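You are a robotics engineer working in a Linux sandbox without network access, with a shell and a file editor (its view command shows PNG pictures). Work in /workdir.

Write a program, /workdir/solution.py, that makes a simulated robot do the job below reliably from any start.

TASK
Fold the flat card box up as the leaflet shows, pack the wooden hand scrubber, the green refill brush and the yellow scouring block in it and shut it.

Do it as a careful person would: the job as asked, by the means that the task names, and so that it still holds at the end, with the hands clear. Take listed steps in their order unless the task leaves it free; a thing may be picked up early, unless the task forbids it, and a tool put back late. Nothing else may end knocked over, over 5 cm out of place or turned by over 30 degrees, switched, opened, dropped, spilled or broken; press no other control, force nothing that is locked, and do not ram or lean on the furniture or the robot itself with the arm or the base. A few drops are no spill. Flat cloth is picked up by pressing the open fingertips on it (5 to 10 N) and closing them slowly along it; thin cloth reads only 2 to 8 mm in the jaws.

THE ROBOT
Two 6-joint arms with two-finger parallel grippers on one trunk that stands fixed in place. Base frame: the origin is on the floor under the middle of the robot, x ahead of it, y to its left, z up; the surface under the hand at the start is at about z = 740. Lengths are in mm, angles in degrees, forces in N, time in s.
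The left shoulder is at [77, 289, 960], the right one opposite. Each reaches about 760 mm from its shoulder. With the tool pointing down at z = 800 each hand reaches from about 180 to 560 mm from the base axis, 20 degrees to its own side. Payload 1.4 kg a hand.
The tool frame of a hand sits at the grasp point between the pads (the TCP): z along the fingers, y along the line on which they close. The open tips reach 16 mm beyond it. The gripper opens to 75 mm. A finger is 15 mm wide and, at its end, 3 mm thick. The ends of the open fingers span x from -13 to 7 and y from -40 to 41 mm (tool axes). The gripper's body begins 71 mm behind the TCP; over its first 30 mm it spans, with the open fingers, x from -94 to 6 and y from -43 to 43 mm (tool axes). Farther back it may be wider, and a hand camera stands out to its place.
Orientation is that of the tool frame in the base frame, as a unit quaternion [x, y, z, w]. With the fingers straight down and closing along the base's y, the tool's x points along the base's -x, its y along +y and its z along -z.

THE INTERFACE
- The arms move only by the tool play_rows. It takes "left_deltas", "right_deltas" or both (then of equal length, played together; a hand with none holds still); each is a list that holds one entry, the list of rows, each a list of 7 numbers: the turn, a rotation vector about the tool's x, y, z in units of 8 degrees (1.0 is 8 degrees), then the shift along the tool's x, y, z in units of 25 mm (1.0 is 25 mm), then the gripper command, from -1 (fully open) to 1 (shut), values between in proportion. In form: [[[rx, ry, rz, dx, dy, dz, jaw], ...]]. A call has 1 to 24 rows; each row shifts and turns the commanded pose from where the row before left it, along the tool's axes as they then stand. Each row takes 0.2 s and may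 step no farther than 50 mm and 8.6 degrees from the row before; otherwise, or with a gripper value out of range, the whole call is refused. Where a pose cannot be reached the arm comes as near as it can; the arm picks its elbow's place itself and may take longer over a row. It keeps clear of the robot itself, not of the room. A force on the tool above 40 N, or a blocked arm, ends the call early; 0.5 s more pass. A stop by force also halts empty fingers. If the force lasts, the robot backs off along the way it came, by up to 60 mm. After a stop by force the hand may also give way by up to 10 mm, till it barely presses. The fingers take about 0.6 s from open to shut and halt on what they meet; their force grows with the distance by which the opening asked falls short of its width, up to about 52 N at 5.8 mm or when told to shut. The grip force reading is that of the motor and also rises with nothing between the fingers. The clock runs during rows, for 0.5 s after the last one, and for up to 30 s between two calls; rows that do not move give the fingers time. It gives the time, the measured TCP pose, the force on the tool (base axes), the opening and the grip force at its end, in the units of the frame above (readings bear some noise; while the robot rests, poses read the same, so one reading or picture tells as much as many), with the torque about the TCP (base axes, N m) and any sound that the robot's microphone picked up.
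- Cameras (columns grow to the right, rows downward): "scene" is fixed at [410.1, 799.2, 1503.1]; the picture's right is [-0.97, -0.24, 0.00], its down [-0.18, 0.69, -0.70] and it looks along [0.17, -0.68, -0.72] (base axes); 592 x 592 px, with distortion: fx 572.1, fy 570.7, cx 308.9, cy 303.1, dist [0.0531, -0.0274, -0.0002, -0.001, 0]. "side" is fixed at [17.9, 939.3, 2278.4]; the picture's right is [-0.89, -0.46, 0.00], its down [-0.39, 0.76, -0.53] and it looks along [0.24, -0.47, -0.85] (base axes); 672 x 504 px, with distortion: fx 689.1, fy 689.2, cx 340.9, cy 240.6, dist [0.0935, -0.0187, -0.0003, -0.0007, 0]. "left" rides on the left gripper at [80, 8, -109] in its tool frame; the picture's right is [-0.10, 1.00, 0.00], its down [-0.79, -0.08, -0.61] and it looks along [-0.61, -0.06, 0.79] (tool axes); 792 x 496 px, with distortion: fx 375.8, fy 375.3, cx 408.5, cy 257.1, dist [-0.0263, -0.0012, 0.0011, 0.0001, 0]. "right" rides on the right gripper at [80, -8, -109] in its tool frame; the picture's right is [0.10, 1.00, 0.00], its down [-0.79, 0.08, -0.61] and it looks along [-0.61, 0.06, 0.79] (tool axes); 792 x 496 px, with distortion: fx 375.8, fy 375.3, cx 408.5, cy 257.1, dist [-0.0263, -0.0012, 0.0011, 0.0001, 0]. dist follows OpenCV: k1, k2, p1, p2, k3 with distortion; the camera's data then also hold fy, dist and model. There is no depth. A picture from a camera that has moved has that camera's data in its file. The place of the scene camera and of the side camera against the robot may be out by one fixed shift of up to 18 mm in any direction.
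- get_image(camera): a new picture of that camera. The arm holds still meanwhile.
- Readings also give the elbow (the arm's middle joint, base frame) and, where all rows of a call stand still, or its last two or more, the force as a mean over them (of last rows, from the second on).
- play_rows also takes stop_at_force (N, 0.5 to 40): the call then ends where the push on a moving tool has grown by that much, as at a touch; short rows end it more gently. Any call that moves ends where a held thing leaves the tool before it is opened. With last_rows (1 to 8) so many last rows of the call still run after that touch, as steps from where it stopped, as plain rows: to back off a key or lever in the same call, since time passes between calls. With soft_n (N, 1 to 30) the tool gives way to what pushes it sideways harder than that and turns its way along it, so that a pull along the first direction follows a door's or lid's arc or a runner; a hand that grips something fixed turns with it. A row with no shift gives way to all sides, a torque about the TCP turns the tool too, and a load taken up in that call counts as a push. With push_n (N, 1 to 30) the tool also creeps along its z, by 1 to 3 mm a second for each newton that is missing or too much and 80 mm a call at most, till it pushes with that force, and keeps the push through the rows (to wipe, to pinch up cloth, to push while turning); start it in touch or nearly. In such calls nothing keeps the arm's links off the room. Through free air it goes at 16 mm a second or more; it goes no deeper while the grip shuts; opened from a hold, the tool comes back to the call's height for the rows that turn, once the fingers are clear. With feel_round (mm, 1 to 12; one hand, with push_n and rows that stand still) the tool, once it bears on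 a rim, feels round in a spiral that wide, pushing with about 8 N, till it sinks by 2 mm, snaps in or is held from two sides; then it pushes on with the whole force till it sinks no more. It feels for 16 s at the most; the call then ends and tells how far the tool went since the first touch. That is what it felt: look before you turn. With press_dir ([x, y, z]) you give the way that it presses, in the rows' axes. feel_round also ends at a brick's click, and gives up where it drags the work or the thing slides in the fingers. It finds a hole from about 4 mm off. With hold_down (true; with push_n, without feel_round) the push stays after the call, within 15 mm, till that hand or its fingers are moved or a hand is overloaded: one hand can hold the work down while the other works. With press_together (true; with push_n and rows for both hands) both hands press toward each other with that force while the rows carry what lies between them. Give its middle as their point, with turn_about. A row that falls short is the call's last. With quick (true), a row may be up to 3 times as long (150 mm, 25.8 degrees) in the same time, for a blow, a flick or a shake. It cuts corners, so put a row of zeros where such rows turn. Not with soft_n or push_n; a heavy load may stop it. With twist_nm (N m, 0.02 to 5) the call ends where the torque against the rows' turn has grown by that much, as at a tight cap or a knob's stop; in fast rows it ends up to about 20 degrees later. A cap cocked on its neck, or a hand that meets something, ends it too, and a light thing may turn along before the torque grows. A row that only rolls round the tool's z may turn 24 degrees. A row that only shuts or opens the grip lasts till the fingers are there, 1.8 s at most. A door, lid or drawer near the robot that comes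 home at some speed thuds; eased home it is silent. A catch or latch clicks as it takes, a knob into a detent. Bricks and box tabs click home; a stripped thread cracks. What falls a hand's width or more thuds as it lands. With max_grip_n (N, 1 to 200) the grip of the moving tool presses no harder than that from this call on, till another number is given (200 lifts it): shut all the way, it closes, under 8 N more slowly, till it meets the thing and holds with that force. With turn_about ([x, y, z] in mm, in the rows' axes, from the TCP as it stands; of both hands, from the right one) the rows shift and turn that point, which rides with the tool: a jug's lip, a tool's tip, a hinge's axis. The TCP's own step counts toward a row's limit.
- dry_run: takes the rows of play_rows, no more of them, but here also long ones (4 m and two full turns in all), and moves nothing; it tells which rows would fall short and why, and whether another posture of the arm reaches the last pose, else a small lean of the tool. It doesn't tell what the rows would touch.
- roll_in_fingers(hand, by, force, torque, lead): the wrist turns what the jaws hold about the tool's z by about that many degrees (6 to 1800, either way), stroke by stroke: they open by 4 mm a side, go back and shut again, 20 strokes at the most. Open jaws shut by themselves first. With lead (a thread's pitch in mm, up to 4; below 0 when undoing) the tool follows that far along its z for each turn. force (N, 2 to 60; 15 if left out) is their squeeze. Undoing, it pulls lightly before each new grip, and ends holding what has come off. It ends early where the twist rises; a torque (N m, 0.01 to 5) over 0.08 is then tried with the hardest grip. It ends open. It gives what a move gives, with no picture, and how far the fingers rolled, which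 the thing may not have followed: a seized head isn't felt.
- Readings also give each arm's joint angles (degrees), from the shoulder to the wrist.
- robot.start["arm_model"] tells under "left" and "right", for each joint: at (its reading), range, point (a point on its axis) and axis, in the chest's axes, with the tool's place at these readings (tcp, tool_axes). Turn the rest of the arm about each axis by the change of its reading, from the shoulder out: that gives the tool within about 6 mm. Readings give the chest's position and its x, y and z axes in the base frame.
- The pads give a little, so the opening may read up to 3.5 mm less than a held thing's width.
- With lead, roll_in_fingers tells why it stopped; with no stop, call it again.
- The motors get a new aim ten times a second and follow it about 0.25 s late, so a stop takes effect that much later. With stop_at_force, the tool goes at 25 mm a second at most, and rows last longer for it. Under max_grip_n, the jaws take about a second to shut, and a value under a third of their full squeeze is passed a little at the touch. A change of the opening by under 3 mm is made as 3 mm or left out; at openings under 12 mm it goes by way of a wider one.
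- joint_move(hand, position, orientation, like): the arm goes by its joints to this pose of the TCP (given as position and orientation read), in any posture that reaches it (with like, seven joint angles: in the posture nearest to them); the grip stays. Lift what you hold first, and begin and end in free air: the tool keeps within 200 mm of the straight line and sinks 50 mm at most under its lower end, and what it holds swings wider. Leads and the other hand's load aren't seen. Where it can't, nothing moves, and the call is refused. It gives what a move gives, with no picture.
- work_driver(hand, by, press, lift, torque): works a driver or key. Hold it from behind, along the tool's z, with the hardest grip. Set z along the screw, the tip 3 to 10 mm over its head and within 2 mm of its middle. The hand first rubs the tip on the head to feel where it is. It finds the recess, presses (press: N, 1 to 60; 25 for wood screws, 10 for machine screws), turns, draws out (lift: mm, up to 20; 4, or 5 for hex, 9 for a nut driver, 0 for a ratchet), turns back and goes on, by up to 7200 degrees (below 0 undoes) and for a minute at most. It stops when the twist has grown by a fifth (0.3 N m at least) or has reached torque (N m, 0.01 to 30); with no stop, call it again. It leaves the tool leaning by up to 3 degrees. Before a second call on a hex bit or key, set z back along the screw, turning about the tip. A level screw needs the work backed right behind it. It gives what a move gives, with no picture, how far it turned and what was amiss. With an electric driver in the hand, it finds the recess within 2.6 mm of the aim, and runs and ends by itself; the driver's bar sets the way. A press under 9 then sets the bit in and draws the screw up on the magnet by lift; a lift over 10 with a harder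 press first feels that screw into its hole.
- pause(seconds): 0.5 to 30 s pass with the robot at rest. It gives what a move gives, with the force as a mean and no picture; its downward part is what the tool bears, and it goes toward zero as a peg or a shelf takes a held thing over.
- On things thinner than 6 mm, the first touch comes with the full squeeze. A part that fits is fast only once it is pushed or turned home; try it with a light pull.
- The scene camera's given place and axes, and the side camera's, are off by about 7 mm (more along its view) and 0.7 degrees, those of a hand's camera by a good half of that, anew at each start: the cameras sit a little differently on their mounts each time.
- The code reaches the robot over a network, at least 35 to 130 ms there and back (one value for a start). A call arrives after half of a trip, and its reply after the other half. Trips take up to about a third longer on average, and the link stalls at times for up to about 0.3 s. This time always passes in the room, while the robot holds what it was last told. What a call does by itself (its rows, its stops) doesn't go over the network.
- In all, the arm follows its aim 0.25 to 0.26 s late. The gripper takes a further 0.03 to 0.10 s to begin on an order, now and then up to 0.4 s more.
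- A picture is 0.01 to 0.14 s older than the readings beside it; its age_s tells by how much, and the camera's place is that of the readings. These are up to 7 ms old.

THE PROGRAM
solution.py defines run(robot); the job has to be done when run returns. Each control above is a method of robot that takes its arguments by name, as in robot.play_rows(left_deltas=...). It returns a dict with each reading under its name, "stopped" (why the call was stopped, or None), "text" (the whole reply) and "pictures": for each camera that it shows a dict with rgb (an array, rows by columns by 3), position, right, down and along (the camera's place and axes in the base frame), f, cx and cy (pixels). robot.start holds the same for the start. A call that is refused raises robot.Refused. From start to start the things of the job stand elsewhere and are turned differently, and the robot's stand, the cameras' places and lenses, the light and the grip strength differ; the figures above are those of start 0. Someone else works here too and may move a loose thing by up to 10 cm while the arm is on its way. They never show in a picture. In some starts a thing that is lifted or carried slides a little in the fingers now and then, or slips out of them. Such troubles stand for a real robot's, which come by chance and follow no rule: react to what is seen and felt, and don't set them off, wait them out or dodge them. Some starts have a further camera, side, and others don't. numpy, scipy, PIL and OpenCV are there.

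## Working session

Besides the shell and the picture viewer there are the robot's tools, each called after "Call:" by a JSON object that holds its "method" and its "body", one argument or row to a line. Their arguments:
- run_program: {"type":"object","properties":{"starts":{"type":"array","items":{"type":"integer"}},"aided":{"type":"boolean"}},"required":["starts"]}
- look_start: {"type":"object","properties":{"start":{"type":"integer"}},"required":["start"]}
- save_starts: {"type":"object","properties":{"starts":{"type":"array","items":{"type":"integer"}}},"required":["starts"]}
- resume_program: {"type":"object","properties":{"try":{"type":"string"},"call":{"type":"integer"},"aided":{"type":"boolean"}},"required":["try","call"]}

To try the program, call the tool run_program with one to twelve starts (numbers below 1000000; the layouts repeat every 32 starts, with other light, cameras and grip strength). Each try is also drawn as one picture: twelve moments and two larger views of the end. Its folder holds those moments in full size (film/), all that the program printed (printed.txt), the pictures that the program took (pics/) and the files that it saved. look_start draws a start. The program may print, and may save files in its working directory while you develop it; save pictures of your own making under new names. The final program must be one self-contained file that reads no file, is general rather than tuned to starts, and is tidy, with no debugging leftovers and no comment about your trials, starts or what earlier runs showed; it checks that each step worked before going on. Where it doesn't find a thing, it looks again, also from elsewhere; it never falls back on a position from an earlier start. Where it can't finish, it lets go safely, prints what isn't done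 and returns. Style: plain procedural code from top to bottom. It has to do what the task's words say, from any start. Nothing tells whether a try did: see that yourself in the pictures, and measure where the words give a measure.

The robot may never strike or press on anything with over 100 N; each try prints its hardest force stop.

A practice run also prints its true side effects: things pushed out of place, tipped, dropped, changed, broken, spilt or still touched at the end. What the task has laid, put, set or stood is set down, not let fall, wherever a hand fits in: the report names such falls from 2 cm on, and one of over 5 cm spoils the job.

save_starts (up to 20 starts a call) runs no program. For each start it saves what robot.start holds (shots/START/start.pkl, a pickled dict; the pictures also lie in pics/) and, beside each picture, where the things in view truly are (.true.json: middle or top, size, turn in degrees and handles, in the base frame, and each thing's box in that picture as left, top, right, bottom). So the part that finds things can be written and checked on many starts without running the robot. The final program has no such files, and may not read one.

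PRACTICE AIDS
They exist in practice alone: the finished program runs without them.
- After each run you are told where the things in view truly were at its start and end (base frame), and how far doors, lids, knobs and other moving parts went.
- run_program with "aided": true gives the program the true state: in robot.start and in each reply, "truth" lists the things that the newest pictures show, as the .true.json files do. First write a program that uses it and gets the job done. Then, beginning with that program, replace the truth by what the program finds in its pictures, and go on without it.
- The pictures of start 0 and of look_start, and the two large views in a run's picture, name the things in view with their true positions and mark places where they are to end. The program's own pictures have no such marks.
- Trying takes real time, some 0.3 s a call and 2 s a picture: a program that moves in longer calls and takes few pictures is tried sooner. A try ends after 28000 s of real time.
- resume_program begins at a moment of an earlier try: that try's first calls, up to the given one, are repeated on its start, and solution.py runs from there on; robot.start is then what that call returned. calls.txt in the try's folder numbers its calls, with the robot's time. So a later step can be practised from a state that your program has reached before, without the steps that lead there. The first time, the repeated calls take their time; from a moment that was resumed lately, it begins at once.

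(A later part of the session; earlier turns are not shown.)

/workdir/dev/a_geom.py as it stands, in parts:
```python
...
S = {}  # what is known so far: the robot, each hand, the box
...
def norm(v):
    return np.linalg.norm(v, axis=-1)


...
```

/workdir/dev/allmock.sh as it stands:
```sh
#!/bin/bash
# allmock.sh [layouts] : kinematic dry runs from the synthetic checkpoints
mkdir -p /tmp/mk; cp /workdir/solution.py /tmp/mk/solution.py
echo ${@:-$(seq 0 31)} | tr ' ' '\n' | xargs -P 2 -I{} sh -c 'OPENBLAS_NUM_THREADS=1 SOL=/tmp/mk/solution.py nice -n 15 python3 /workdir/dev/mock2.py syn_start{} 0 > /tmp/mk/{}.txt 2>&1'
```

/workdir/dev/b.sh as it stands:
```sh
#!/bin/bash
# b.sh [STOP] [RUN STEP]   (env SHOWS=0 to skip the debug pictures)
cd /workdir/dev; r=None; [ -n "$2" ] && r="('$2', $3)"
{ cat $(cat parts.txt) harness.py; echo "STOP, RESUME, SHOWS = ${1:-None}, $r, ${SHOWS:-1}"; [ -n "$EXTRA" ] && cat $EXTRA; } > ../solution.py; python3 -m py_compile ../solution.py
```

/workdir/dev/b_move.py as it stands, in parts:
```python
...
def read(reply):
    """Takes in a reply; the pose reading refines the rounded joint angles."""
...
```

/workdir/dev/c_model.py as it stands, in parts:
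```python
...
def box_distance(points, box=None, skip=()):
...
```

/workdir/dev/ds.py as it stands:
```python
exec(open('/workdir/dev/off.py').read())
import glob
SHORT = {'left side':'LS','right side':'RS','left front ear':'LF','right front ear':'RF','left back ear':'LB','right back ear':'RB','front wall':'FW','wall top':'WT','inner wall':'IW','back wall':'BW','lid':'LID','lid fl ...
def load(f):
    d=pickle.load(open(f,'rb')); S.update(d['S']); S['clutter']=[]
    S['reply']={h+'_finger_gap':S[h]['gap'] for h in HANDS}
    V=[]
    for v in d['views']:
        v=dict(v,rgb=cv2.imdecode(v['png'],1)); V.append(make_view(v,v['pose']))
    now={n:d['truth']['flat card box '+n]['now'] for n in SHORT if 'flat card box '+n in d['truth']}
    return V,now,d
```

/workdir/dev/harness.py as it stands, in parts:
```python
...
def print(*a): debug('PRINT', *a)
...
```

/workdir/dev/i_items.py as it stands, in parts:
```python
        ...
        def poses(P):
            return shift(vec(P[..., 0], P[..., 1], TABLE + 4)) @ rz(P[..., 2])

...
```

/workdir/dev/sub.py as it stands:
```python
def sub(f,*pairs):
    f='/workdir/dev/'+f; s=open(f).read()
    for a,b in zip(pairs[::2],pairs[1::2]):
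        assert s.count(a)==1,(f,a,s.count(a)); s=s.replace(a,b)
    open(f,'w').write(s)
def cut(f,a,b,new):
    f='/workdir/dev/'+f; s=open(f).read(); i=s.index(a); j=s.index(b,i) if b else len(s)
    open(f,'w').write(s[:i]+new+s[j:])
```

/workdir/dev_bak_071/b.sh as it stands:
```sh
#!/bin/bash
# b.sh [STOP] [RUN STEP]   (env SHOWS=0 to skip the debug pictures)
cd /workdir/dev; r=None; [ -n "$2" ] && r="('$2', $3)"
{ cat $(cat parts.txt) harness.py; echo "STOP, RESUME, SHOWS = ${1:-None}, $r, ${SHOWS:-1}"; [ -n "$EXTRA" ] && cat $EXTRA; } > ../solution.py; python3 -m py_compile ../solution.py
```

Call:
{"method": "resume_program", "body": {
  "try": "071_start327",
  "call": 768,
  "aided": true
}}

```text
start 327: the program ran to its end; ended at 1794 s after 245 calls; force stops 0; side effects: none; picture: runs/073_start327/film.png
truly, at the start (base frame, mm): flat card box middle [336.0, 131.0, 741.0], turned -86.0 degrees; wooden hand scrubber middle [352.0, -306.0, 754.0], turned -40.0 degrees; flat card box inside top [338.0, 132.0, 743.0], turned -86.0 degrees; green refill brush middle [413.0, -247.0, 754.0], turned 136.0 degrees; yellow scouring block middle [470.0, -183.0, 754.0], turned -47.0 degrees; flat card box right front ear middle [242.0, 2.0, 741.0], turned to -0.0 degrees (shut 90.0, open 0.0); grey order tray middle [411.0, -244.0, 746.0], turned -44.0 degrees; flat card box front wall middle [233.0, 124.0, 741.0], turned to -0.0 degrees (shut 90.0, open 0.0); flat card box right side middle [345.0, 9.0, 741.0], turned to 0.0 degrees (shut 90.0, open 0.0); flat card box wall top middle [203.0, 122.0, 741.0], turned to -0.0 degrees (shut 90.0, open 0.0); flat card box inner wall middle [174.0, 120.0, 741.0], turned to -0.0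 degrees (shut 90.0, open 0.0); flat card box right back ear middle [447.0, 16.0, 741.0], turned to 0.0 degrees (shut 90.0, open 0.0); flat card box back wall middle [439.0, 139.0, 741.0], turned to -0.0 degrees (shut 90.0, open 0.0); flat card box left front ear middle [225.0, 247.0, 741.0], turned to -0.0 degrees (shut 90.0, open 0.0); flat card box left side middle [327.0, 254.0, 741.0], turned to 0.0 degrees (shut 90.0, open 0.0); flat card box left back ear middle [430.0, 261.0, 741.0], turned to 0.0 degrees (shut 90.0, open 0.0)
truly, at the end (base frame, mm): flat card box middle [387.0, 114.0, 741.0], turned -6.0 degrees; wooden hand scrubber middle [420.0, 91.0, 753.0], turned -6.0 degrees; flat card box inside top [388.0, 116.0, 743.0], turned -6.0 degrees; green refill brush middle [421.0, 150.0, 753.0], turned -146.0 degrees; yellow scouring block middle [347.0, 131.0, 753.0], turned 85.0 degrees; flat card box wall top middle [379.0, 41.0, 795.0], turned to 82.9 degrees (shut 90.0, open 0.0); flat card box front wall middle [379.0, 38.0, 768.0], turned to 89.5 degrees (shut 90.0, open 0.0); flat card box inner wall middle [380.0, 45.0, 769.0], turned to 96.3 degrees (shut 90.0, open 0.0); flat card box lid flap middle [380.0, 49.0, 766.0], turned to 84.9 degrees (shut 90.0, open 0.0); flat card box lid middle [388.0, 121.0, 791.0], turned to 94.8 degrees (shut 90.0, open 0.0); flat card box left back ear middle [329.0, 194.0, 768.0], turned to 89.5 degrees (shut 90.0, open 0.0); flat card box left lid wing middle [298.0, 129.0, 771.0], turned to 94.5 degrees (shut 90.0, open 0.0); flat card box left side middle [292.0, 125.0, 768.0], turned to 90.6 degrees (shut 90.0, open 0.0); flat card box back wall middle [396.0, 191.0, 768.0], turned to 87.8 degrees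 (shut 90.0, open 0.0); flat card box right lid wing middle [478.0, 109.0, 771.0], turned to 95.2 degrees (shut 90.0, open 0.0); flat card box right side middle [483.0, 103.0, 768.0], turned to 90.7 degrees (shut 90.0, open 0.0)
truly, parts that move: flat card box right front ear turns from 90 (shut) to 0 (open) degrees: -0 at the start, -0 to -0 on the way, -0 at the end; flat card box front wall turns from 90 (shut) to 0 (open) degrees: -0 at the start, -0 to 89.5 on the way, 89.5 at the end; flat card box right side turns from 90 (shut) to 0 (open) degrees: 0 at the start, 0 to 90.8 on the way, 90.7 at the end; flat card box wall top turns from 90 (shut) to 0 (open) degrees: -0 at the start, -0 to 82.9 on the way, 82.9 at the end; flat card box inner wall turns from 90 (shut) to 0 (open) degrees: -0 at the start, -0 to 96.3 on the way, 96.3 at the end; flat card box right back ear turns from 90 (shut) to 0 (open) degrees: 0 at the start, 0 to 90 on the way, 89.5 at the end; flat card box back wall turns from 90 (shut) to 0 (open) degrees: -0 at the start, -0 to 90.5 on the way, 87.8 at the end; flat card box left front ear turns from 90 (shut) to 0 (open) degrees: -0 at the start, -0 to 89.6 on the way, 89.6 at the end
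```

```bash
cd /workdir; head -14 runs/073_start327/log.txt | cut -c1-220; grep "PRINT\|ODD" runs/073_start327/log.txt | cut -c1-200; cat dev/i_items.py; cat dev/e_pack.py
```

```text
== lid flap 0 left [18.   0.6 29.2  0.1] -0.62
  #1 glance right 50/57 at 389 119 -7 err [2.6 3.8 0.2]
    holds tip [41.1 16.4  7.7] F [-3. -3. 26.]
  #2 glance left 102/117 at 389 119 -11 err [ 2.2  3.6 -3.8]
 [0N 2.2] [1N 2.6] [1N 2.6] [3N 2.2] [4N 2.2] [6N 2.2] [6N 2.2] [7N 2.6]    led tip [  6.8 152.1 190.8] F [-1.  2.  0.]
  #3 look 0.91 at 392 118 -7 err [ 5.3 -0.1 -0.5] LS=90 RS=90 LF=87 RF=89 LB=89 RB=93 FW=90 WT=84 IW=96 BW=36(40) LID=25(21) FL=45 LW=92(95) RW=97
== lid flap 0 left [18.   1.5 11.   0.5] -0.54
  #4 glance right 83/96 at 390 120 -6 err [3.7 2.1 0.1]
    holds tip [-19.8 -12.4   6.8] F [-4. -3. 25.]
  #5 glance left 80/93 at 391 124 -7 err [ 2.3  4.2 -0.4]
 [1N 2.2] [2N 2.2] [1N 2.2] [2N 2.2] [1N 2.2] [0N 2.2] [1N 2.2] [1N 2.2]    led tip [ -0.7 151.3 188.8] F [ 0. -3. -1.]
  #6 look 0.84 at 394 121 -7 err [ 4.7  1.2 -0.4] LS=90 RS=90 LF=87 RF=89 LB=89 RB=93(89) FW=90 WT=84 IW=96 BW=41 LID=30 FL=44 LW=93 RW=96
CHECKPOINT 7 1526.7 real 208 cpu 7 ['191668', '135156']
spot yellow scouring block 0 0


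# ---------------------------------------------------------------- finding the things to pack

def prism(length, width, bottom, top):
    """The corners of a block, or points round a disc where length and width are the same."""
    a = np.arange(0, 360, 20)
    plan = vec(cosd(a), sind(a)) if length == width else np.array([(1, 1), (1, -1), (-1, -1), (-1, 1)])
    return np.vstack([np.c_[plan * [length / 2, width / 2], np.full(len(plan), z)] for z in (bottom, top)])


ITEMS = {  # length, width, place and turn in the box
    'yellow scouring block': (75, 45, (-41, 10), 90),
    'green refill brush': (48, 48, (26, 33), 0),
    'wooden hand scrubber': (80, 32, (29, -20), 0)}
NEAR = 220  # how far from where it was last known a thing may have got


def bays(marks):
    """What the hulls of the large marked regions hold besides them."""
    hulls = np.zeros(marks.shape, np.uint8)
    for outline in cv2.findContours(np.uint8(marks), cv2.RETR_EXTERNAL, cv2.CHAIN_APPROX_SIMPLE)[0]:
        if cv2.contourArea(outline) > 4000:
            cv2.fillConvexPoly(hulls, cv2.convexHull(outline), 1)
    return .9 * hulls * ~marks


def looks(view, name):
    """How far each pixel stands out as a thing does, the shape of that part, and how far off to look for it. Two
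    things are yellow-green. The scrubber's bristles are dark on the tray and grey on card, and all of it is a gap in
    the tray's grey; after a fall it may show its pale back instead."""
    shown = view['open'] > .99

    def above(image):
        return (image - np.median(image[shown])) * shown

    def lighter(image):
        image = np.where(shown, image, np.median(image[shown]))
        return (image - cv2.medianBlur((image * 45).astype(np.uint8), 151) / 45) * shown

    green, bristles = above(view['tone']) / .15, prism(70, 24, 14, 20)
    if 'scrubber' not in name:
        yield green, prism(*ITEMS[name][:2], 0, 20), np.inf
        return
    yield -lighter(view['light']) / .4, bristles, np.inf
    if name in S:
        grey = -above(view['warm'] + view['tone']) / .13
        yield grey, bristles, NEAR
        yield bays(grey > .65) * shown * (green < .65), prism(78, 30, 0, 19), 25
    if name in S['fallen']:
        yield lighter(view['light'] + view['warm']) / .2 * (green < .65), prism(77, 29, 16, 19), NEAR


def patches(view, name, within):
    """The shape looked for, and the pixels and the middle of each patch of about that size; patches are parted at
    their necks."""
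    places = GRID[(norm(GRID - [430, 0, TABLE]) < 470) & (GRID[..., 0] < 760)]
    at, scale = pixels(view, places + 16 * UP), view['f'] / (view['pose'][2, 3] - TABLE)
    for contrast, corners, reach in looks(view, name):
        for level, neck in ((.65, 3 * scale), (.65, 10 * scale), (1, 3 * scale), (1.4, 3 * scale)):
            marks = np.uint8(binary_fill_holes(contrast > level))
            thin = np.uint8(cv2.distanceTransform(marks, cv2.DIST_L2, 5) < neck)
            apart, labels = cv2.distanceTransformWithLabels(thin, cv2.DIST_L2, 5)
            labels *= marks * (apart < 1.3 * neck)
            on_table = map_coordinates(labels, [at[..., 1], at[..., 0]], order=0)
            areas = np.bincount(on_table) * 25 / np.ptp(corners[:, :2], axis=0).prod()
            for label in np.flatnonzero((areas > .45) & (areas < 2.4)):
                middle = places[on_table == label].mean(0)
                if name not in S or norm((middle - S[name][:3, 3])[:2]) < min(reach, within):
                    yield corners, *np.nonzero(labels == label), middle


def spot_item(view, name, within=np.inf):
    """How well the best patch of a view, or of those within this distance of where the thing was, has the thing's
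    shape, and the thing's pose there. A patch far from where the thing was counts for less."""
    best = 0, None
    for corners, rows, columns, (x, y, _) in patches(view, name, within):
        origin = np.array([columns.min(), rows.min()]) - 30
        patch = np.zeros((np.ptp(rows) + 60, np.ptp(columns) + 60), np.uint8)
        patch[rows - origin[1], columns - origin[0]] = 1

        def poses(P):
            return shift(vec(P[..., 0], P[..., 1], TABLE + 4)) @ rz(P[..., 2])

        def overlap(outline):
            hull = cv2.convexHull(((outline - origin) * 16).astype(np.int32))
            drawn = cv2.fillConvexPoly(0 * patch, hull, 1, shift=4)
            return np.count_nonzero(drawn & patch) / np.count_nonzero(drawn | patch)

        P, share = search(lambda P: np.array([overlap(outline) for outline in pixels(view, apply(poses(P), corners))]),
                          (x - 8, y - 8, -100), (x + 8, y + 8, 100))
        whole = sample(view['open'], pixels(view, apply(poses(P), corners * 1.1))).min() > .99
        strayed = np.interp(norm(P[:2] - S[name][:2, 3]), [120, 270], [0, .1]) if name in S else 0
        best = max(best, ((share if whole else min(share, .6)) - strayed, poses(P)), key=first)
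    return best


def find_item(name, views=()):
    """Finds a thing in these views, or else in new ones: of whatever looked like it, and of more and more of the
    table. One that has fallen may lie askew, so the likeliest patch near by will do. Gives the new views."""
    around = prism(130, 120, 0, 20)
    places = [(S[name][:3, 3] + k * around, (-15, 10, 0, 200 + 90 * k)) for k in (1, 2) if name in S]
    places += [((440, -170, TABLE), (-15, 10, roll, 440)) for roll in (0, 70)]
    places += [((x, y, TABLE), (-15, 15, roll, 400))
               for x, y, roll in ((580, -150, 0), (300, -200, -50), (430, 150, 0))]
    new, seen, likeliest = [], [], (.62, None)
    while True:
        share, pose = max((spot_item(view, name) for view in new[-1:] or views), key=first, default=(0, None))
        debug('spot', name, round(share, 2), share and pose[:2, 3])
        if share > .8:
            break
        if share and name in S['fallen'] and norm((pose - S[name])[:3, 3]) < NEAR:
            likeliest = max(likeliest, (share, pose), key=first)
        if share > .45 and len(seen) < 4 and all(norm(pose[:3, 3] - place) > 30 for place in seen):
            seen.append(pose[:3, 3])
            places.insert(0, (seen[-1] + around, (-15, 10, 0, 330)))
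        if not places:
            pose = likeliest[1]
            break
        travel('right', viewpoint('right', *places.pop(0), other_arm('right')), 0)
        new.append(take_view('right'))
    if pose is None:
        raise Setback(f'the {name} was not found')
    S[name] = pose
    return new


# ---------------------------------------------------------------- packing

CARRIED = shift(85 * UP)  # high enough for a thing that has slid down in the fingers to clear the walls


def in_box(lies):
    return (np.abs(apply(inv(blank_pose()), lies[:3, 3])[:2]) < (90, 68)).all()


def in_the_way(name):
    """Whether a thing in the box lies where a wing or the flap comes down."""
    X = apply(inv(blank_pose()) @ S[name], prism(*ITEMS[name][:2], 0, 20))
    return np.abs(X[:, 0]).max() > 83 or X[:, 1].min() < -50


def things_distance(points, but):
    """From the outlines of the other things."""
    least = 1e3
    for name, (length, width, *_) in ITEMS.items():
        if name != but:
            radius = width / 2 * (length == width)
            X = np.abs(apply(inv(S[name]), points)[..., :2]) - [length / 2 - radius, width / 2 - radius]
            least = np.minimum(least, norm(np.maximum(X, 0)) - radius)
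    return least


def wide_gap(name, lies):
    return ITEMS[name][1] + (16 if in_box(lies) else 26)


def item_poses(name, lies, P):
    """The grasp, down on what the thing lies on, there and where it is to go, and the thing's pose there. The
    parameters: the tool's lean along the thing and across it, its roll at either place, which for a thing that is
    not round is one of two, and how far toward an end it grips."""
    length, width, place, yaw = ITEMS[name]
    rolls = P[..., 2:4] if length == width else 180. * (np.abs(P[..., 2:4]) > 90)
    height = np.abs(P[..., 0]) / 11 + wide_gap(name, lies) / 2 * np.abs(sind(P[..., 1]))
    grasp = shift(vec(P[..., 4] * (length - width), 0, height)) @ ry(P[..., 0]) @ rx(P[..., 1]) @ DOWN @ shift(-TIP)
    packed = blank_pose() @ shift([*place, CARD]) @ rz(yaw + rolls[..., 1])
    return lies @ rz(rolls[..., 0]) @ grasp, packed @ grasp, packed


def plan_item(h, name, lies):
    gap = wide_gap(name, lies)

    def poses(P):
        take, put, _ = item_poses(name, lies, P)
        return np.concatenate([take, shift(35 * UP) @ take, CARRIED @ put, put], -3)

    def cost(P):
        take = item_poses(name, lies, P)[0]
        tips, elbow = apply(take, TIP + np.outer([-1, 1], [0, gap / 2 + 2, 0])), joints(h, take)[:, 2]
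        return (((P / [80, 15, 1e4, 1e4, 1])**2).sum(1) + np.maximum(7 - things_distance(tips, name).min(1), 0) / 4
                + np.maximum(42 - elbow, 0) / 14)

    P, value = plan_stroke(h, poses, [gap, gap, ITEMS[name][1], ITEMS[name][1] + 12], None,
                           (-45, -12, -180, -180, -.55), (45, 12, 180, 180, .55), cost, ['tray'])
    return value, h, P


def shove_poses(name, goal, P):
    """The shut fingertips behind a thing, and where they have pushed it to the goal. The parameters: leans and roll."""
    lies = S[name]
    way = (goal - lies[:3, 3]) / norm(goal - lies[:3, 3])
    half = (prism(*ITEMS[name][:2], 0, 20) @ lies[:3, :3].T @ way).max()
    behind = half + 12 + np.maximum(P[..., :2] @ way[:2], 0)[..., None] / 4
    points = np.concatenate([lies[:3, 3] - behind * way, goal - (behind - 10) * way], -2)
    return shift(points + 10 * UP) @ leaning(P) @ shift(-TIP)


def plan_shove(h, name, goal):
    P, value = plan_stroke(h, lambda P: shove_poses(name, goal, P), 0, None, (-55, -55, -180), (55, 55, 180),
                           lambda P: (norm(P[:, :2]) / 90)**2, ['tray'])
    return value, h, P


def shove(name, goal, h, P):
    start, end = shove_poses(name, goal, P[None])
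    park(OTHER[h])
    travel(h, joints(h, stand_off(h, shift(25 * UP) @ start, 25)), 0)
    go(h, shift(25 * UP) @ start, exact=True)
    go(h, start, exact=True)
    go(h, end, step=6)
    show('shoved', h, TIP, h)
    go(h, shift(35 * UP) @ between(end, start, .1))


def touch_down(h, T):
    """Lowers the hand till it bears on something. Gives its height over this pose."""
    go(h, shift(26 * UP) @ T, step=12, exact=True)
    go(h, shift(-7 * UP) @ T, step=4)
    height = (true_pose(h) - T)[2, 3]
    show('down %.1f gap %.1f' % (height, opening(h)), h)
    unload(h)
    return height


def check_grip(h, name):
    if opening(h) < 12:
        S['fallen'][name] = True
        S[name] = shift(apply(true_pose(h), TIP) * [1, 1, 0] + TABLE * UP)
        raise Setback(f'the {name} has slipped from the fingers')


def release(h, T):
    set_gap(h, opening(h) + 14)
    go(h, shift(70 * UP) @ T)


def take_hold(name, h, P):
    """Looks at the thing once more from close by and grips it low down. A grazing view tells little of how far off
    it lies. Later attempts are less particular."""
    length, width, *_ = ITEMS[name]
    particular = S['attempt'] % 4 < 2
    travel(h, joints(h, stand_off(h, item_poses(name, S[name], P)[0], 65)), 75)
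    view = take_view(h)
    share, lies = spot_item(view, name, 25)
    debug('  glance at', name, round(share, 2), share and (lies - S[name])[:2, 3], share and turn_of(lies @ inv(S[name]))[2])
    turned = 0
    if share > .55:
        turned = wrap(2 * turn_of(lies @ inv(S[name]))[2]) / 2 * (length != width)
        moved, ray = (lies - S[name])[:3, 3], (lies - view['pose'])[:3, 3]
        level = ray * [1, 1, 0] / norm(ray[:2])
        moved -= np.interp(-ray[2] / norm(ray), [.5, .75], [.8, 0]) * (moved @ level) * level
        debug('  grazing %.2f' % (-ray[2] / norm(ray)), moved)
        S[name] = shift(moved) @ S[name] @ rz(turned)
    if abs(turned) > 15 or share <= .55 and S['attempt'] % 4 < 3:
        raise Setback(f'the {name} is no longer where it was')
    take = item_poses(name, S[name], P)[0]
    if margin(joints(h, take)) < -2:
        raise Setback(f'the {name} is out of reach')
    set_gap(h, wide_gap(name, S[name]))
    if touch_down(h, take) > 11 and particular:
        raise Setback(f'a finger came down on the {name}')
    send(h, [S[h]['command']] * 10, [0], max_grip_n=25)
    show('grip %.1f' % opening(h), h)
    if abs(opening(h) - width) > (4.5 if particular else 14):
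        raise Setback(f'the {name} is not between the fingers')


def pack(name, h, P):
    """Takes a thing to its place in the box; if that is not ready for it, it goes back where it lay."""
    park(OTHER[h])
    take_hold(name, h, P)
    lies = S[name]
    take, put, _ = item_poses(name, lies, P)
    try:
        go(h, shift(30 * UP) @ take, step=10)
        check_grip(h, name)
        if not in_box(lies):
            travel(h, joints(h, CARRIED @ between(take, put, .3)))
            check_grip(h, name)
            approach(h, CARRIED @ put, 0, None)
            check_grip(h, name)
        _, put, S[name] = item_poses(name, lies, P)
        height = touch_down(h, put)
        check_grip(h, name)
        if height > 26:
            go(h, CARRIED @ put)
            raise Setback(f'the {name} could not be set down')
    except Setback:
        check_grip(h, name)
        travel(h, joints(h, shift(35 * UP) @ take))
        touch_down(h, take)
        release(h, take)
        S[name] = lies
        raise
    release(h, put)
    if name in S['fallen']:
        S['fallen'][name] = False
    S['vacant'] += [lies[:3, 3]] * (not in_box(lies))
    share, seen = spot_item(take_view(h), name, 25)
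    show('packed %.2f %s' % (share, share and (seen - S[name])[:2, 3]), h, TIP)
    if share < .45 or norm((seen - S[name])[:2, 3]) > 15:
        raise Setback(f'the {name} is not to be seen at its place')


def best_grasp(name, lies):
    return max((plan_item(h, name, lies) for h in HANDS), key=first)


def pack_next(name):
    """Works on a thing and tells whether it is packed. One that has fallen into the box, or is in the lid's way,
    is put right if the fingers get at it. One that no hand can take as it lies is first shoved to where another lay."""
    try:
        find_item(name)
    except Setback as setback:
        if not in_box(S[name]):
            raise
        print(f'{setback}; it was last over the box')
        return True
    value, h, P = best_grasp(name, S[name])
    debug('== pack', name, h, P, round(value, 2))
    if in_box(S[name]) and not ((S['fallen'].get(name) or in_the_way(name)) and value > GOOD and S['attempt'] < 4):
        return True
    ways = [goal - S[name][:3, 3] for goal in S['vacant'] if value < GOOD + .25 * min(S['attempt'], 2)]
    for way in sorted((way for way in ways if 30 < norm(way) < 220), key=norm):
        if best_grasp(name, shift(way) @ S[name])[0] > max(value + .3, -1.2):
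            shoving, *how = max((plan_shove(h, name, S[name][:3, 3] + way) for h in HANDS), key=first)
            debug('  shove', how, round(shoving, 2))
            if shoving > poor():
                shove(name, S[name][:3, 3] + way, *how)
                S[name] = shift(way) @ S[name]
                return False
    if value < poor():
        raise Setback(f'no hand can take the {name} into the box')
    pack(name, h, P)
    return True
```

```bash
cd /workdir; sed -n 256,293p runs/071_start347/log.txt | cut -c1-160; for f in runs/07[01]*/log.txt; do echo $f $(awk '/CHECKPOINT 7/{f=1} f' $f | grep "^spot wooden" | sed 's/spot wooden hand scrubber//' | tr '\n' ' '); done | cut -c6-200
```

```text
CHECKPOINT 7 1852.4 real 2653 cpu 136 ['225652', '221296']
spot yellow scouring block 0 0
spot yellow scouring block 0.56 [ 457.3 -174.5]
spot yellow scouring block 0.97 [ 453.6 -262.3]
== pack yellow scouring block right [-12.1  -0.6  65.9 -12.3  -0. ] -0.03
  glance at yellow scouring block 0.96 [2.4 0.1] 0.014158452090451112
  grazing 0.82 [2.4 0.1 0. ]
    down -3.8 gap 70.8 tip [ 102.1 -363.1    1.7] F [-1. -0.  7.]
    grip 44.4 tip [ 102.5 -362.8    2. ] F [-1.  1.  6.]
  #104 glance right 41/43 at 392 112 -6 err [-5.9 -3.  -0. ]
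    down -1.0 gap 44.4 tip [-41.6  10.    3.5] F [3. 5. 8.]
    packed 0.98 [0.4 3.2] tip [-41.8   7.2  68.4] F [-1. -1. -2.]
spot green refill brush 0 0
spot green refill brush 0.5 [346.9 123.5]
spot green refill brush 0.6 [ 457.2 -173.6]
spot green refill brush 0.93 [ 454.2 -180.5]
== pack green refill brush right [-23.8   0.3 -79.7  59.3   0.1] -0.1
  glance at green refill brush 0.94 [3.3 3.9] -65.84552248140152
  grazing 0.70 [3.4 3.9 0. ]
    down -2.5 gap 74.7 tip [  92.7 -280.1    3.8] F [-1.  0.  6.]
    grip 47.1 tip [  90.5 -282.3    3.5] F [-1. -0.  6.]
  #105 glance right 48/64 at 392 111 -6 err [-6.1 -4.3 -0. ]
    down -1.3 gap 47.1 tip [27.3 32.4  4. ] F [-3. -3.  4.]
    packed 0.93 [4.7 4. ] tip [25.6 30.1 67.6] F [ 1.  2. -2.]
spot wooden hand scrubber 0 0
spot wooden hand scrubber 0.61 [629.5 368.1]
spot wooden hand scrubber 0.53 [650.  380.3]
spot wooden hand scrubber 0.79 [422.7  16.6]
spot wooden hand scrubber 0.96 [469.3 -88. ]
== pack wooden hand scrubber right [-16.9   0.6 -40.8  44.9  -0. ] -0.05
  glance at wooden hand scrubber 0.92 [-0.  -5.2] -0.6411656109081437
  grazing 0.77 [-0.  -5.2  0. ]
    down -2.6 gap 57.9 tip [  96.6 -194.3    3.2] F [-0. -1.  6.]
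    grip 31.2 tip [  97.9 -196.     3.2] F [-0. -0.  5.]
  #106 glance right 46/53 at 391 111 -6 err [-7.1 -4.  -0.1]
    down 0.9 gap 30.9 tip [ 29.2 -20.2   5.7] F [-4. -4.  7.]
    packed 0.92 [ 7.6 -0.9] tip [ 29.  -22.2  68.3] F [-0. -0. -2.]
CHECKPOINT 8 2018.1 real 2834 cpu 144 ['225652', '221296']
070_start320/log.txt 0 0 0.96 [ 348.4 -218.4]
070_start321/log.txt 0 0 0.95 [ 463.6 -239.6]
070_start324/log.txt 0 0 0.67 [511.7 -75.3] 0.6 [514.5 -76. ] 0.84 [509.4 -75.4]
070_start325/log.txt 0 0 0.9 [ 646.7 -174.2] 0 0 0.6 [428.8 95.1] 0.86 [428.6 97.5]
070_start328/log.txt 0 0 0.6 [ 512.7 -154.8] 0.95 [ 513.2 -154.6]
070_start334/log.txt 0 0 0.96 [ 426.9 -173.4]
070_start337/log.txt
070_start340/log.txt 0 0 0.95 [ 293.3 -220.6]
070_start342/log.txt 0 0 0.96 [ 413.1 -162.5]
070_start343/log.txt 0 0 0.74 [ 604.3 -152.8] 0.92 [ 614.9 -148. ]
070_start344/log.txt 0 0 0.57 [531.4 291.3] 0.69 [538.2 270.7] 0.59 [521. 303.5] 0.65 [ 580.4 -164.1] 0.64 [ 582.8 -165. ] 0.65 [ 583. -168.] 0.65 [ 575.2 -169.1] 0.66 [ 582.8 -158.1] 0 0 0.56 [5
070_start351/log.txt 0 0 0.62 [ 610.1 -132.2] 0.7 [ 603. -134.4] 0.72 [433.8 17.4] 0.96 [ 598.7 -129. ] 0 0 0.65 [ 538.5 -135.6] 0.95 [ 545.8 -138.2]
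071_start322/log.txt 0 0 0.6 [553.4 -82.7] 0.97 [553.3 -81.7]
071_start323/log.txt 0 0 0.94 [356.5 -78.9]
071_start327/log.txt
071_start329/log.txt 0 0 0.95 [492.1 -84.3] 0 0 0.91 [461.7 -79.5]
071_start335/log.txt 0 0 0.95 [ 329.6 -268.2]
071_start336/log.txt 0 0 0.96 [ 539.5 -224.9]
071_start337/log.txt 0 0 0.89 [613.9 6.9] 0 0 0.93 [536.8 -0.6]
071_start338/log.txt 0 0 0.94 [ 382.9 -206.9] 0 0 0.89 [ 334. -189.7]
071_start344/log.txt 0 0 0.7 [ 589.2 -169.5] 0.91 [ 589.3 -169.7]
071_start346/log.txt 0 0 0.94 [ 381.4 -185.8]
071_start347/log.txt 0 0 0.61 [629.5 368.1] 0.53 [650. 380.3] 0.79 [422.7 16.6] 0.96 [469.3 -88. ]
071_start369/log.txt 0 0 0.69 [612.8 8. ] 0.93 [614.8 5.5] 0 0 0.85 [528.4 0.6]
```

```bash
cd /workdir/dev; cat > ed.py <<'E'
from sub import *
sub('i_items.py',
'''def spot_item(view, name, within=np.inf):
    """How well the best patch of a view, or of those within this distance of where the thing was, has the thing's
    shape, and the thing's pose there. A patch far from where the thing was counts for less."""
''',
'''def doubt(name, place):
    """How much less a patch counts if it is far from where the thing was, or at the box for no reason."""
    if name not in S:
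        return 0
    at_box = name not in S['fallen'] and box_distance(place) < 25 < box_distance(S[name][:3, 3])
    return np.interp(norm(place - S[name][:3, 3]), [120, 270], [0, .1]) + .15 * at_box


def spot_item(view, name, within=np.inf):
    """How well the best patch of a view, or of those within this distance of where the thing was, has the thing's
    shape, and the thing's pose there."""
''',
"""        strayed = np.interp(norm(P[:2] - S[name][:2, 3]), [120, 270], [0, .1]) if name in S else 0
        best = max(best, ((share if whole else min(share, .6)) - strayed, poses(P)), key=first)
""",
"""        best = max(best, ((share if whole else min(share, .6)) - doubt(name, poses(P)[:3, 3]), poses(P)), key=first)
""")
E
python3 ed.py; SHOWS=0 ./b.sh; cat > /tmp/e4.py <<'E'
exec(open('/workdir/dev/ds.py').read())
S.update(pickle.load(open('/workdir/runs/071_start347/ck_7.pkl','rb')))
n='wooden hand scrubber'; b=S[n].copy()
print(doubt(n,np.array([422.7,16.6,744])),doubt(n,np.array([469,-88,744.])), (b==S[n]).all())
E
python3 /tmp/e4.py; time ./allmock.sh 27 17 3 16; grep -c CHECK /tmp/mk/{27,17,3,16}.txt; grep -h "PRINT\|Error\|^== right back" /tmp/mk/{27,17,3,16}.txt | cut -c1-150
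```

```text
0.15890875512791913 0.0 True
/tmp/mk/27.txt:9
/tmp/mk/17.txt:9
/tmp/mk/3.txt:9
/tmp/mk/16.txt:9
== right back ear 160 right [-13.6 -38.9 -17.2  -3.5  -6.1  69. ] -0.91
== right back ear 160 left [-17.3 -27.3 -49.8  13.1   5.2  28.8] -1.92
== right back ear 160 right [-16.2 -28.5 -33.7  -8.3  -4.7  74.6] -1.19
== right back ear 160 right [ -2.5 -45.   10.  -12.8  -1.6  38.5] -1.28
real	3m36.208s
user	5m59.664s
sys	0m3.672s
```

```bash
cd /workdir; cp -r dev dev_bak_074; df -h /workdir | tail -1; tail -1 solution.py
```

```text
/dev/vda        252G   11G   72G  13% /
STOP, RESUME, SHOWS = None, None, 0
```

Call:
{"method": "run_program", "body": {
  "starts": [347,387,401,389,391,396,397,403,405,409,413,414],
  "aided": true
}}

```text
start 347: the program ran to its end; ended at 2032 s after 1124 calls; force stops 2, the hardest at 41 N; side effects: none; picture: runs/074_start347/film.png
truly, at the start (base frame, mm): flat card box middle [346.0, 199.0, 741.0], turned -9.0 degrees; wooden hand scrubber middle [404.0, -106.0, 754.0], turned 179.0 degrees; flat card box inside top [346.0, 200.0, 743.0], turned -9.0 degrees; green refill brush middle [395.0, -190.0, 754.0], turned -5.0 degrees; yellow scouring block middle [391.0, -275.0, 754.0], turned 172.0 degrees; flat card box front wall middle [330.0, 97.0, 741.0], turned to -0.0 degrees (shut 90.0, open 0.0); flat card box wall top middle [325.0, 67.0, 741.0], turned to -0.0 degrees (shut 90.0, open 0.0); grey order tray middle [398.0, -190.0, 746.0], turned 175.0 degrees; flat card box inner wall middle [321.0, 38.0, 741.0], turned to 0.0 degrees (shut 90.0, open 0.0); flat card box left front ear middle [208.0, 116.0, 741.0], turned to -0.0 degrees (shut 90.0, open 0.0); flat card box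 right front ear middle [451.0, 78.0, 741.0], turned to -0.0 degrees (shut 90.0, open 0.0); flat card box left side middle [224.0, 218.0, 741.0], turned to 0.0 degrees (shut 90.0, open 0.0); flat card box right side middle [467.0, 180.0, 741.0], turned to 0.0 degrees (shut 90.0, open 0.0); flat card box back wall middle [362.0, 301.0, 741.0], turned to -0.0 degrees (shut 90.0, open 0.0); flat card box left back ear middle [240.0, 319.0, 741.0], turned to 0.0 degrees (shut 90.0, open 0.0); flat card box right back ear middle [483.0, 281.0, 741.0], turned to 0.0 degrees (shut 90.0, open 0.0)
truly, at the end (base frame, mm): flat card box middle [404.0, 113.0, 741.0], turned -9.0 degrees; wooden hand scrubber middle [421.0, 89.0, 753.0], turned 171.0 degrees; flat card box inside top [404.0, 114.0, 743.0], turned -9.0 degrees; green refill brush middle [439.0, 147.0, 753.0], turned -8.0 degrees; yellow scouring block middle [363.0, 131.0, 753.0], turned -99.0 degrees; flat card box wall top middle [392.0, 40.0, 795.0], turned to 82.4 degrees (shut 90.0, open 0.0); flat card box front wall middle [392.0, 37.0, 768.0], turned to 89.5 degrees (shut 90.0, open 0.0); flat card box inner wall middle [393.0, 44.0, 769.0], turned to 96.7 degrees (shut 90.0, open 0.0); flat card box left front ear middle [326.0, 51.0, 768.0], turned to 89.6 degrees (shut 90.0, open 0.0); flat card box lid flap middle [393.0, 48.0, 766.0], turned to 85.0 degrees (shut 90.0, open 0.0); flat card box left back ear middle [350.0, 196.0, 768.0], turned to 89.5 degrees (shut 90.0, open 0.0); flat card box left lid wing middle [316.0, 132.0, 771.0], turned to 96.1 degrees (shut 90.0, open 0.0); flat card box left side middle [309.0, 128.0, 768.0], turned to 89.7 degrees (shut 90.0, open 0.0); flat card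 box lid middle [405.0, 120.0, 791.0], turned to 94.8 degrees (shut 90.0, open 0.0); flat card box right front ear middle [459.0, 29.0, 768.0], turned to 89.6 degrees (shut 90.0, open 0.0); flat card box back wall middle [417.0, 189.0, 768.0], turned to 87.8 degrees (shut 90.0, open 0.0)
truly, parts that move: flat card box front wall turns from 90 (shut) to 0 (open) degrees: -0 at the start, -0 to 90.7 on the way, 89.5 at the end; flat card box wall top turns from 90 (shut) to 0 (open) degrees: -0 at the start, -0 to 97.8 on the way, 82.4 at the end; flat card box inner wall turns from 90 (shut) to 0 (open) degrees: 0 at the start, -1.6 to 106.3 on the way, 96.7 at the end; flat card box left front ear turns from 90 (shut) to 0 (open) degrees: -0 at the start, -33.2 to 157.2 on the way, 89.6 at the end; flat card box right front ear turns from 90 (shut) to 0 (open) degrees: -0 at the start, -50.8 to 156.3 on the way, 89.6 at the end; flat card box left side turns from 90 (shut) to 0 (open) degrees: 0 at the start, 0 to 148.2 on the way, 89.7 at the end; flat card box right side turns from 90 (shut) to 0 (open) degrees: 0 at the start, 0 to 152.8 on the way, 89.7 at the end; flat card box back wall turns from 90 (shut) to 0 (open) degrees: -0 at the start, -0.8 to 90.5 on the way, 87.8 at the end

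start 387: the program ran to its end; ended at 2080 s after 1130 calls; force stops 0; side effects: none; picture: runs/074_start387/film.png
truly, at the start (base frame, mm): flat card box middle [431.0, 230.0, 741.0], turned -43.0 degrees; wooden hand scrubber middle [357.0, -82.0, 754.0], turned -102.0 degrees; flat card box inside top [432.0, 231.0, 743.0], turned -43.0 degrees; green refill brush middle [438.0, -109.0, 754.0], turned 74.0 degrees; yellow scouring block middle [520.0, -130.0, 754.0], turned -109.0 degrees; flat card box left front ear middle [271.0, 239.0, 741.0], turned to -0.0 degrees (shut 90.0, open 0.0); flat card box front wall middle [360.0, 155.0, 741.0], turned to -0.0 degrees (shut 90.0, open 0.0); flat card box wall top middle [340.0, 133.0, 741.0], turned to -0.0 degrees (shut 90.0, open 0.0); flat card box left side middle [341.0, 314.0, 741.0], turned to 0.0 degrees (shut 90.0, open 0.0); flat card box inner wall middle [320.0, 111.0, 741.0], turned to 0.0 degrees (shut 90.0, open 0.0); grey order tray middle [439.0, -106.0, 746.0], turned -106.0 degrees; flat card box left back ear middle [411.0, 389.0, 741.0], turned to 0.0 degrees (shut 90.0, open 0.0); flat card box back wall middle [501.0, 306.0, 741.0], turned to -0.0 degrees (shut 90.0, open 0.0); flat card box right front ear middle [451.0, 71.0, 741.0], turned to -0.0 degrees (shut 90.0, open 0.0); flat card box right side middle [521.0, 146.0, 741.0], turned to 0.0 degrees (shut 90.0, open 0.0); flat card box right back ear middle [591.0, 221.0, 741.0], turned to 0.0 degrees (shut 90.0, open 0.0)
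truly, at the end (base frame, mm): flat card box middle [394.0, 109.0, 741.0], turned 8.0 degrees; wooden hand scrubber middle [418.0, 93.0, 753.0], turned 9.0 degrees; flat card box inside top [394.0, 111.0, 743.0], turned 8.0 degrees; green refill brush middle [412.0, 147.0, 753.0], turned -152.0 degrees; yellow scouring block middle [351.0, 114.0, 753.0], turned -81.0 degrees; flat card box lid flap middle [354.0, 385.0, 802.0], turned to 44.8 degrees (shut 90.0, open 0.0); flat card box left lid wing middle [276.0, 291.0, 785.0], turned to 92.6 degrees (shut 90.0, open 0.0); flat card box lid middle [366.0, 306.0, 764.0], turned to 10.0 degrees (shut 90.0, open 0.0); flat card box left back ear middle [316.0, 174.0, 768.0], turned to 85.3 degrees (shut 90.0, open 0.0); flat card box left side middle [298.0, 95.0, 768.0], turned to 89.5 degrees (shut 90.0, open 0.0); flat card box wall top middle [405.0, 36.0, 795.0], turned to 80.8 degrees (shut 90.0, open 0.0); flat card box right lid wing middle [457.0, 317.0, 785.0], turned to 89.1 degrees (shut 90.0, open 0.0); flat card box left front ear middle [338.0, 27.0, 768.0], turned to 89.6 degrees (shut 90.0, open 0.0); flat card box inner wall middle [404.0, 40.0, 770.0], turned to 98.4 degrees (shut 90.0, open 0.0); flat card box front wall middle [405.0, 33.0, 768.0], turned to 89.5 degrees (shut 90.0, open 0.0); flat card box back wall middle [379.0, 211.0, 744.0], turned to 4.9 degrees (shut 90.0, open 0.0)
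truly, parts that move: flat card box left front ear turns from 90 (shut) to 0 (open) degrees: -0 at the start, -37.4 to 156.4 on the way, 89.6 at the end; flat card box front wall turns from 90 (shut) to 0 (open) degrees: -0 at the start, -0.1 to 90.7 on the way, 89.5 at the end; flat card box wall top turns from 90 (shut) to 0 (open) degrees: -0 at the start, -0 to 98.3 on the way, 80.8 at the end; flat card box left side turns from 90 (shut) to 0 (open) degrees: 0 at the start, 0 to 149.4 on the way, 89.5 at the end; flat card box inner wall turns from 90 (shut) to 0 (open) degrees: 0 at the start, -1.6 to 111.1 on the way, 98.4 at the end; flat card box left back ear turns from 90 (shut) to 0 (open) degrees: 0 at the start, -37.3 to 157.5 on the way, 85.3 at the end; flat card box back wall turns from 90 (shut) to 0 (open) degrees: -0 at the start, -1.4 to 90.5 on the way, 4.9 at the end; flat card box right front ear turns from 90 (shut) to 0 (open) degrees: -0 at the start, -51.5 to 164.1 on the way, 89.6 at the end

start 401: the program ran to its end; ended at 2448 s after 1243 calls; force stops 0; side effects: none; picture: runs/074_start401/film.png
truly, at the start (base frame, mm): flat card box middle [447.0, 260.0, 741.0], turned -84.0 degrees; wooden hand scrubber middle [618.0, 11.0, 754.0], turned 100.0 degrees; flat card box inside top [449.0, 260.0, 743.0], turned -84.0 degrees; green refill brush middle [533.0, 6.0, 754.0], turned -84.0 degrees; yellow scouring block middle [449.0, -6.0, 754.0], turned 93.0 degrees; flat card box front wall middle [344.0, 250.0, 741.0], turned to -0.0 degrees (shut 90.0, open 0.0); flat card box wall top middle [314.0, 247.0, 741.0], turned to -0.0 degrees (shut 90.0, open 0.0); flat card box left front ear middle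 [333.0, 372.0, 741.0], turned to -0.0 degrees (shut 90.0, open 0.0); flat card box inner wall middle [285.0, 244.0, 741.0], turned to -0.0 degrees (shut 90.0, open 0.0); flat card box left side middle [435.0, 382.0, 741.0], turned to 0.0 degrees (shut 90.0, open 0.0); flat card box right front ear middle [357.0, 127.0, 741.0], turned to -0.0 degrees (shut 90.0, open 0.0); flat card box right side middle [459.0, 137.0, 741.0], turned to 0.0 degrees (shut 90.0, open 0.0); flat card box back wall middle [550.0, 270.0, 741.0], turned to -0.0 degrees (shut 90.0, open 0.0); flat card box left back ear middle [537.0, 392.0, 741.0], turned to 0.0 degrees (shut 90.0, open 0.0); flat card box right back ear middle [561.0, 148.0, 741.0], turned to 0.0 degrees (shut 90.0, open 0.0); flat card box lid middle [647.0, 280.0, 741.0], turned to 0.0 degrees (shut 90.0, open 0.0)
truly, at the end (base frame, mm): flat card box middle [370.0, 148.0, 741.0], turned 1.0 degrees; wooden hand scrubber middle [405.0, 126.0, 753.0], turned 1.0 degrees; flat card box inside top [370.0, 150.0, 743.0], turned 1.0 degrees; green refill brush middle [391.0, 184.0, 753.0], turned -9.0 degrees; yellow scouring block middle [324.0, 162.0, 753.0], turned 91.0 degrees; flat card box wall top middle [372.0, 75.0, 795.0], turned to 82.2 degrees (shut 90.0, open 0.0); flat card box left front ear middle [305.0, 73.0, 768.0], turned to 89.6 degrees (shut 90.0, open 0.0); flat card box front wall middle [372.0, 71.0, 768.0], turned to 89.5 degrees (shut 90.0, open 0.0); flat card box inner wall middle [372.0, 78.0, 769.0], turned to 96.9 degrees (shut 90.0, open 0.0); flat card box lid flap middle [372.0, 83.0, 768.0], turned to 85.7 degrees (shut 90.0, open 0.0); flat card box left back ear middle [301.0, 220.0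, 768.0], turned to 89.5 degrees (shut 90.0, open 0.0); flat card box lid middle [370.0, 155.0, 792.0], turned to 94.1 degrees (shut 90.0, open 0.0); flat card box back wall middle [369.0, 226.0, 768.0], turned to 87.7 degrees (shut 90.0, open 0.0); flat card box right front ear middle [439.0, 76.0, 768.0], turned to 89.6 degrees (shut 90.0, open 0.0); flat card box left lid wing middle [279.0, 151.0, 772.0], turned to 92.8 degrees (shut 90.0, open 0.0); flat card box left side middle [274.0, 146.0, 768.0], turned to 89.6 degrees (shut 90.0, open 0.0)
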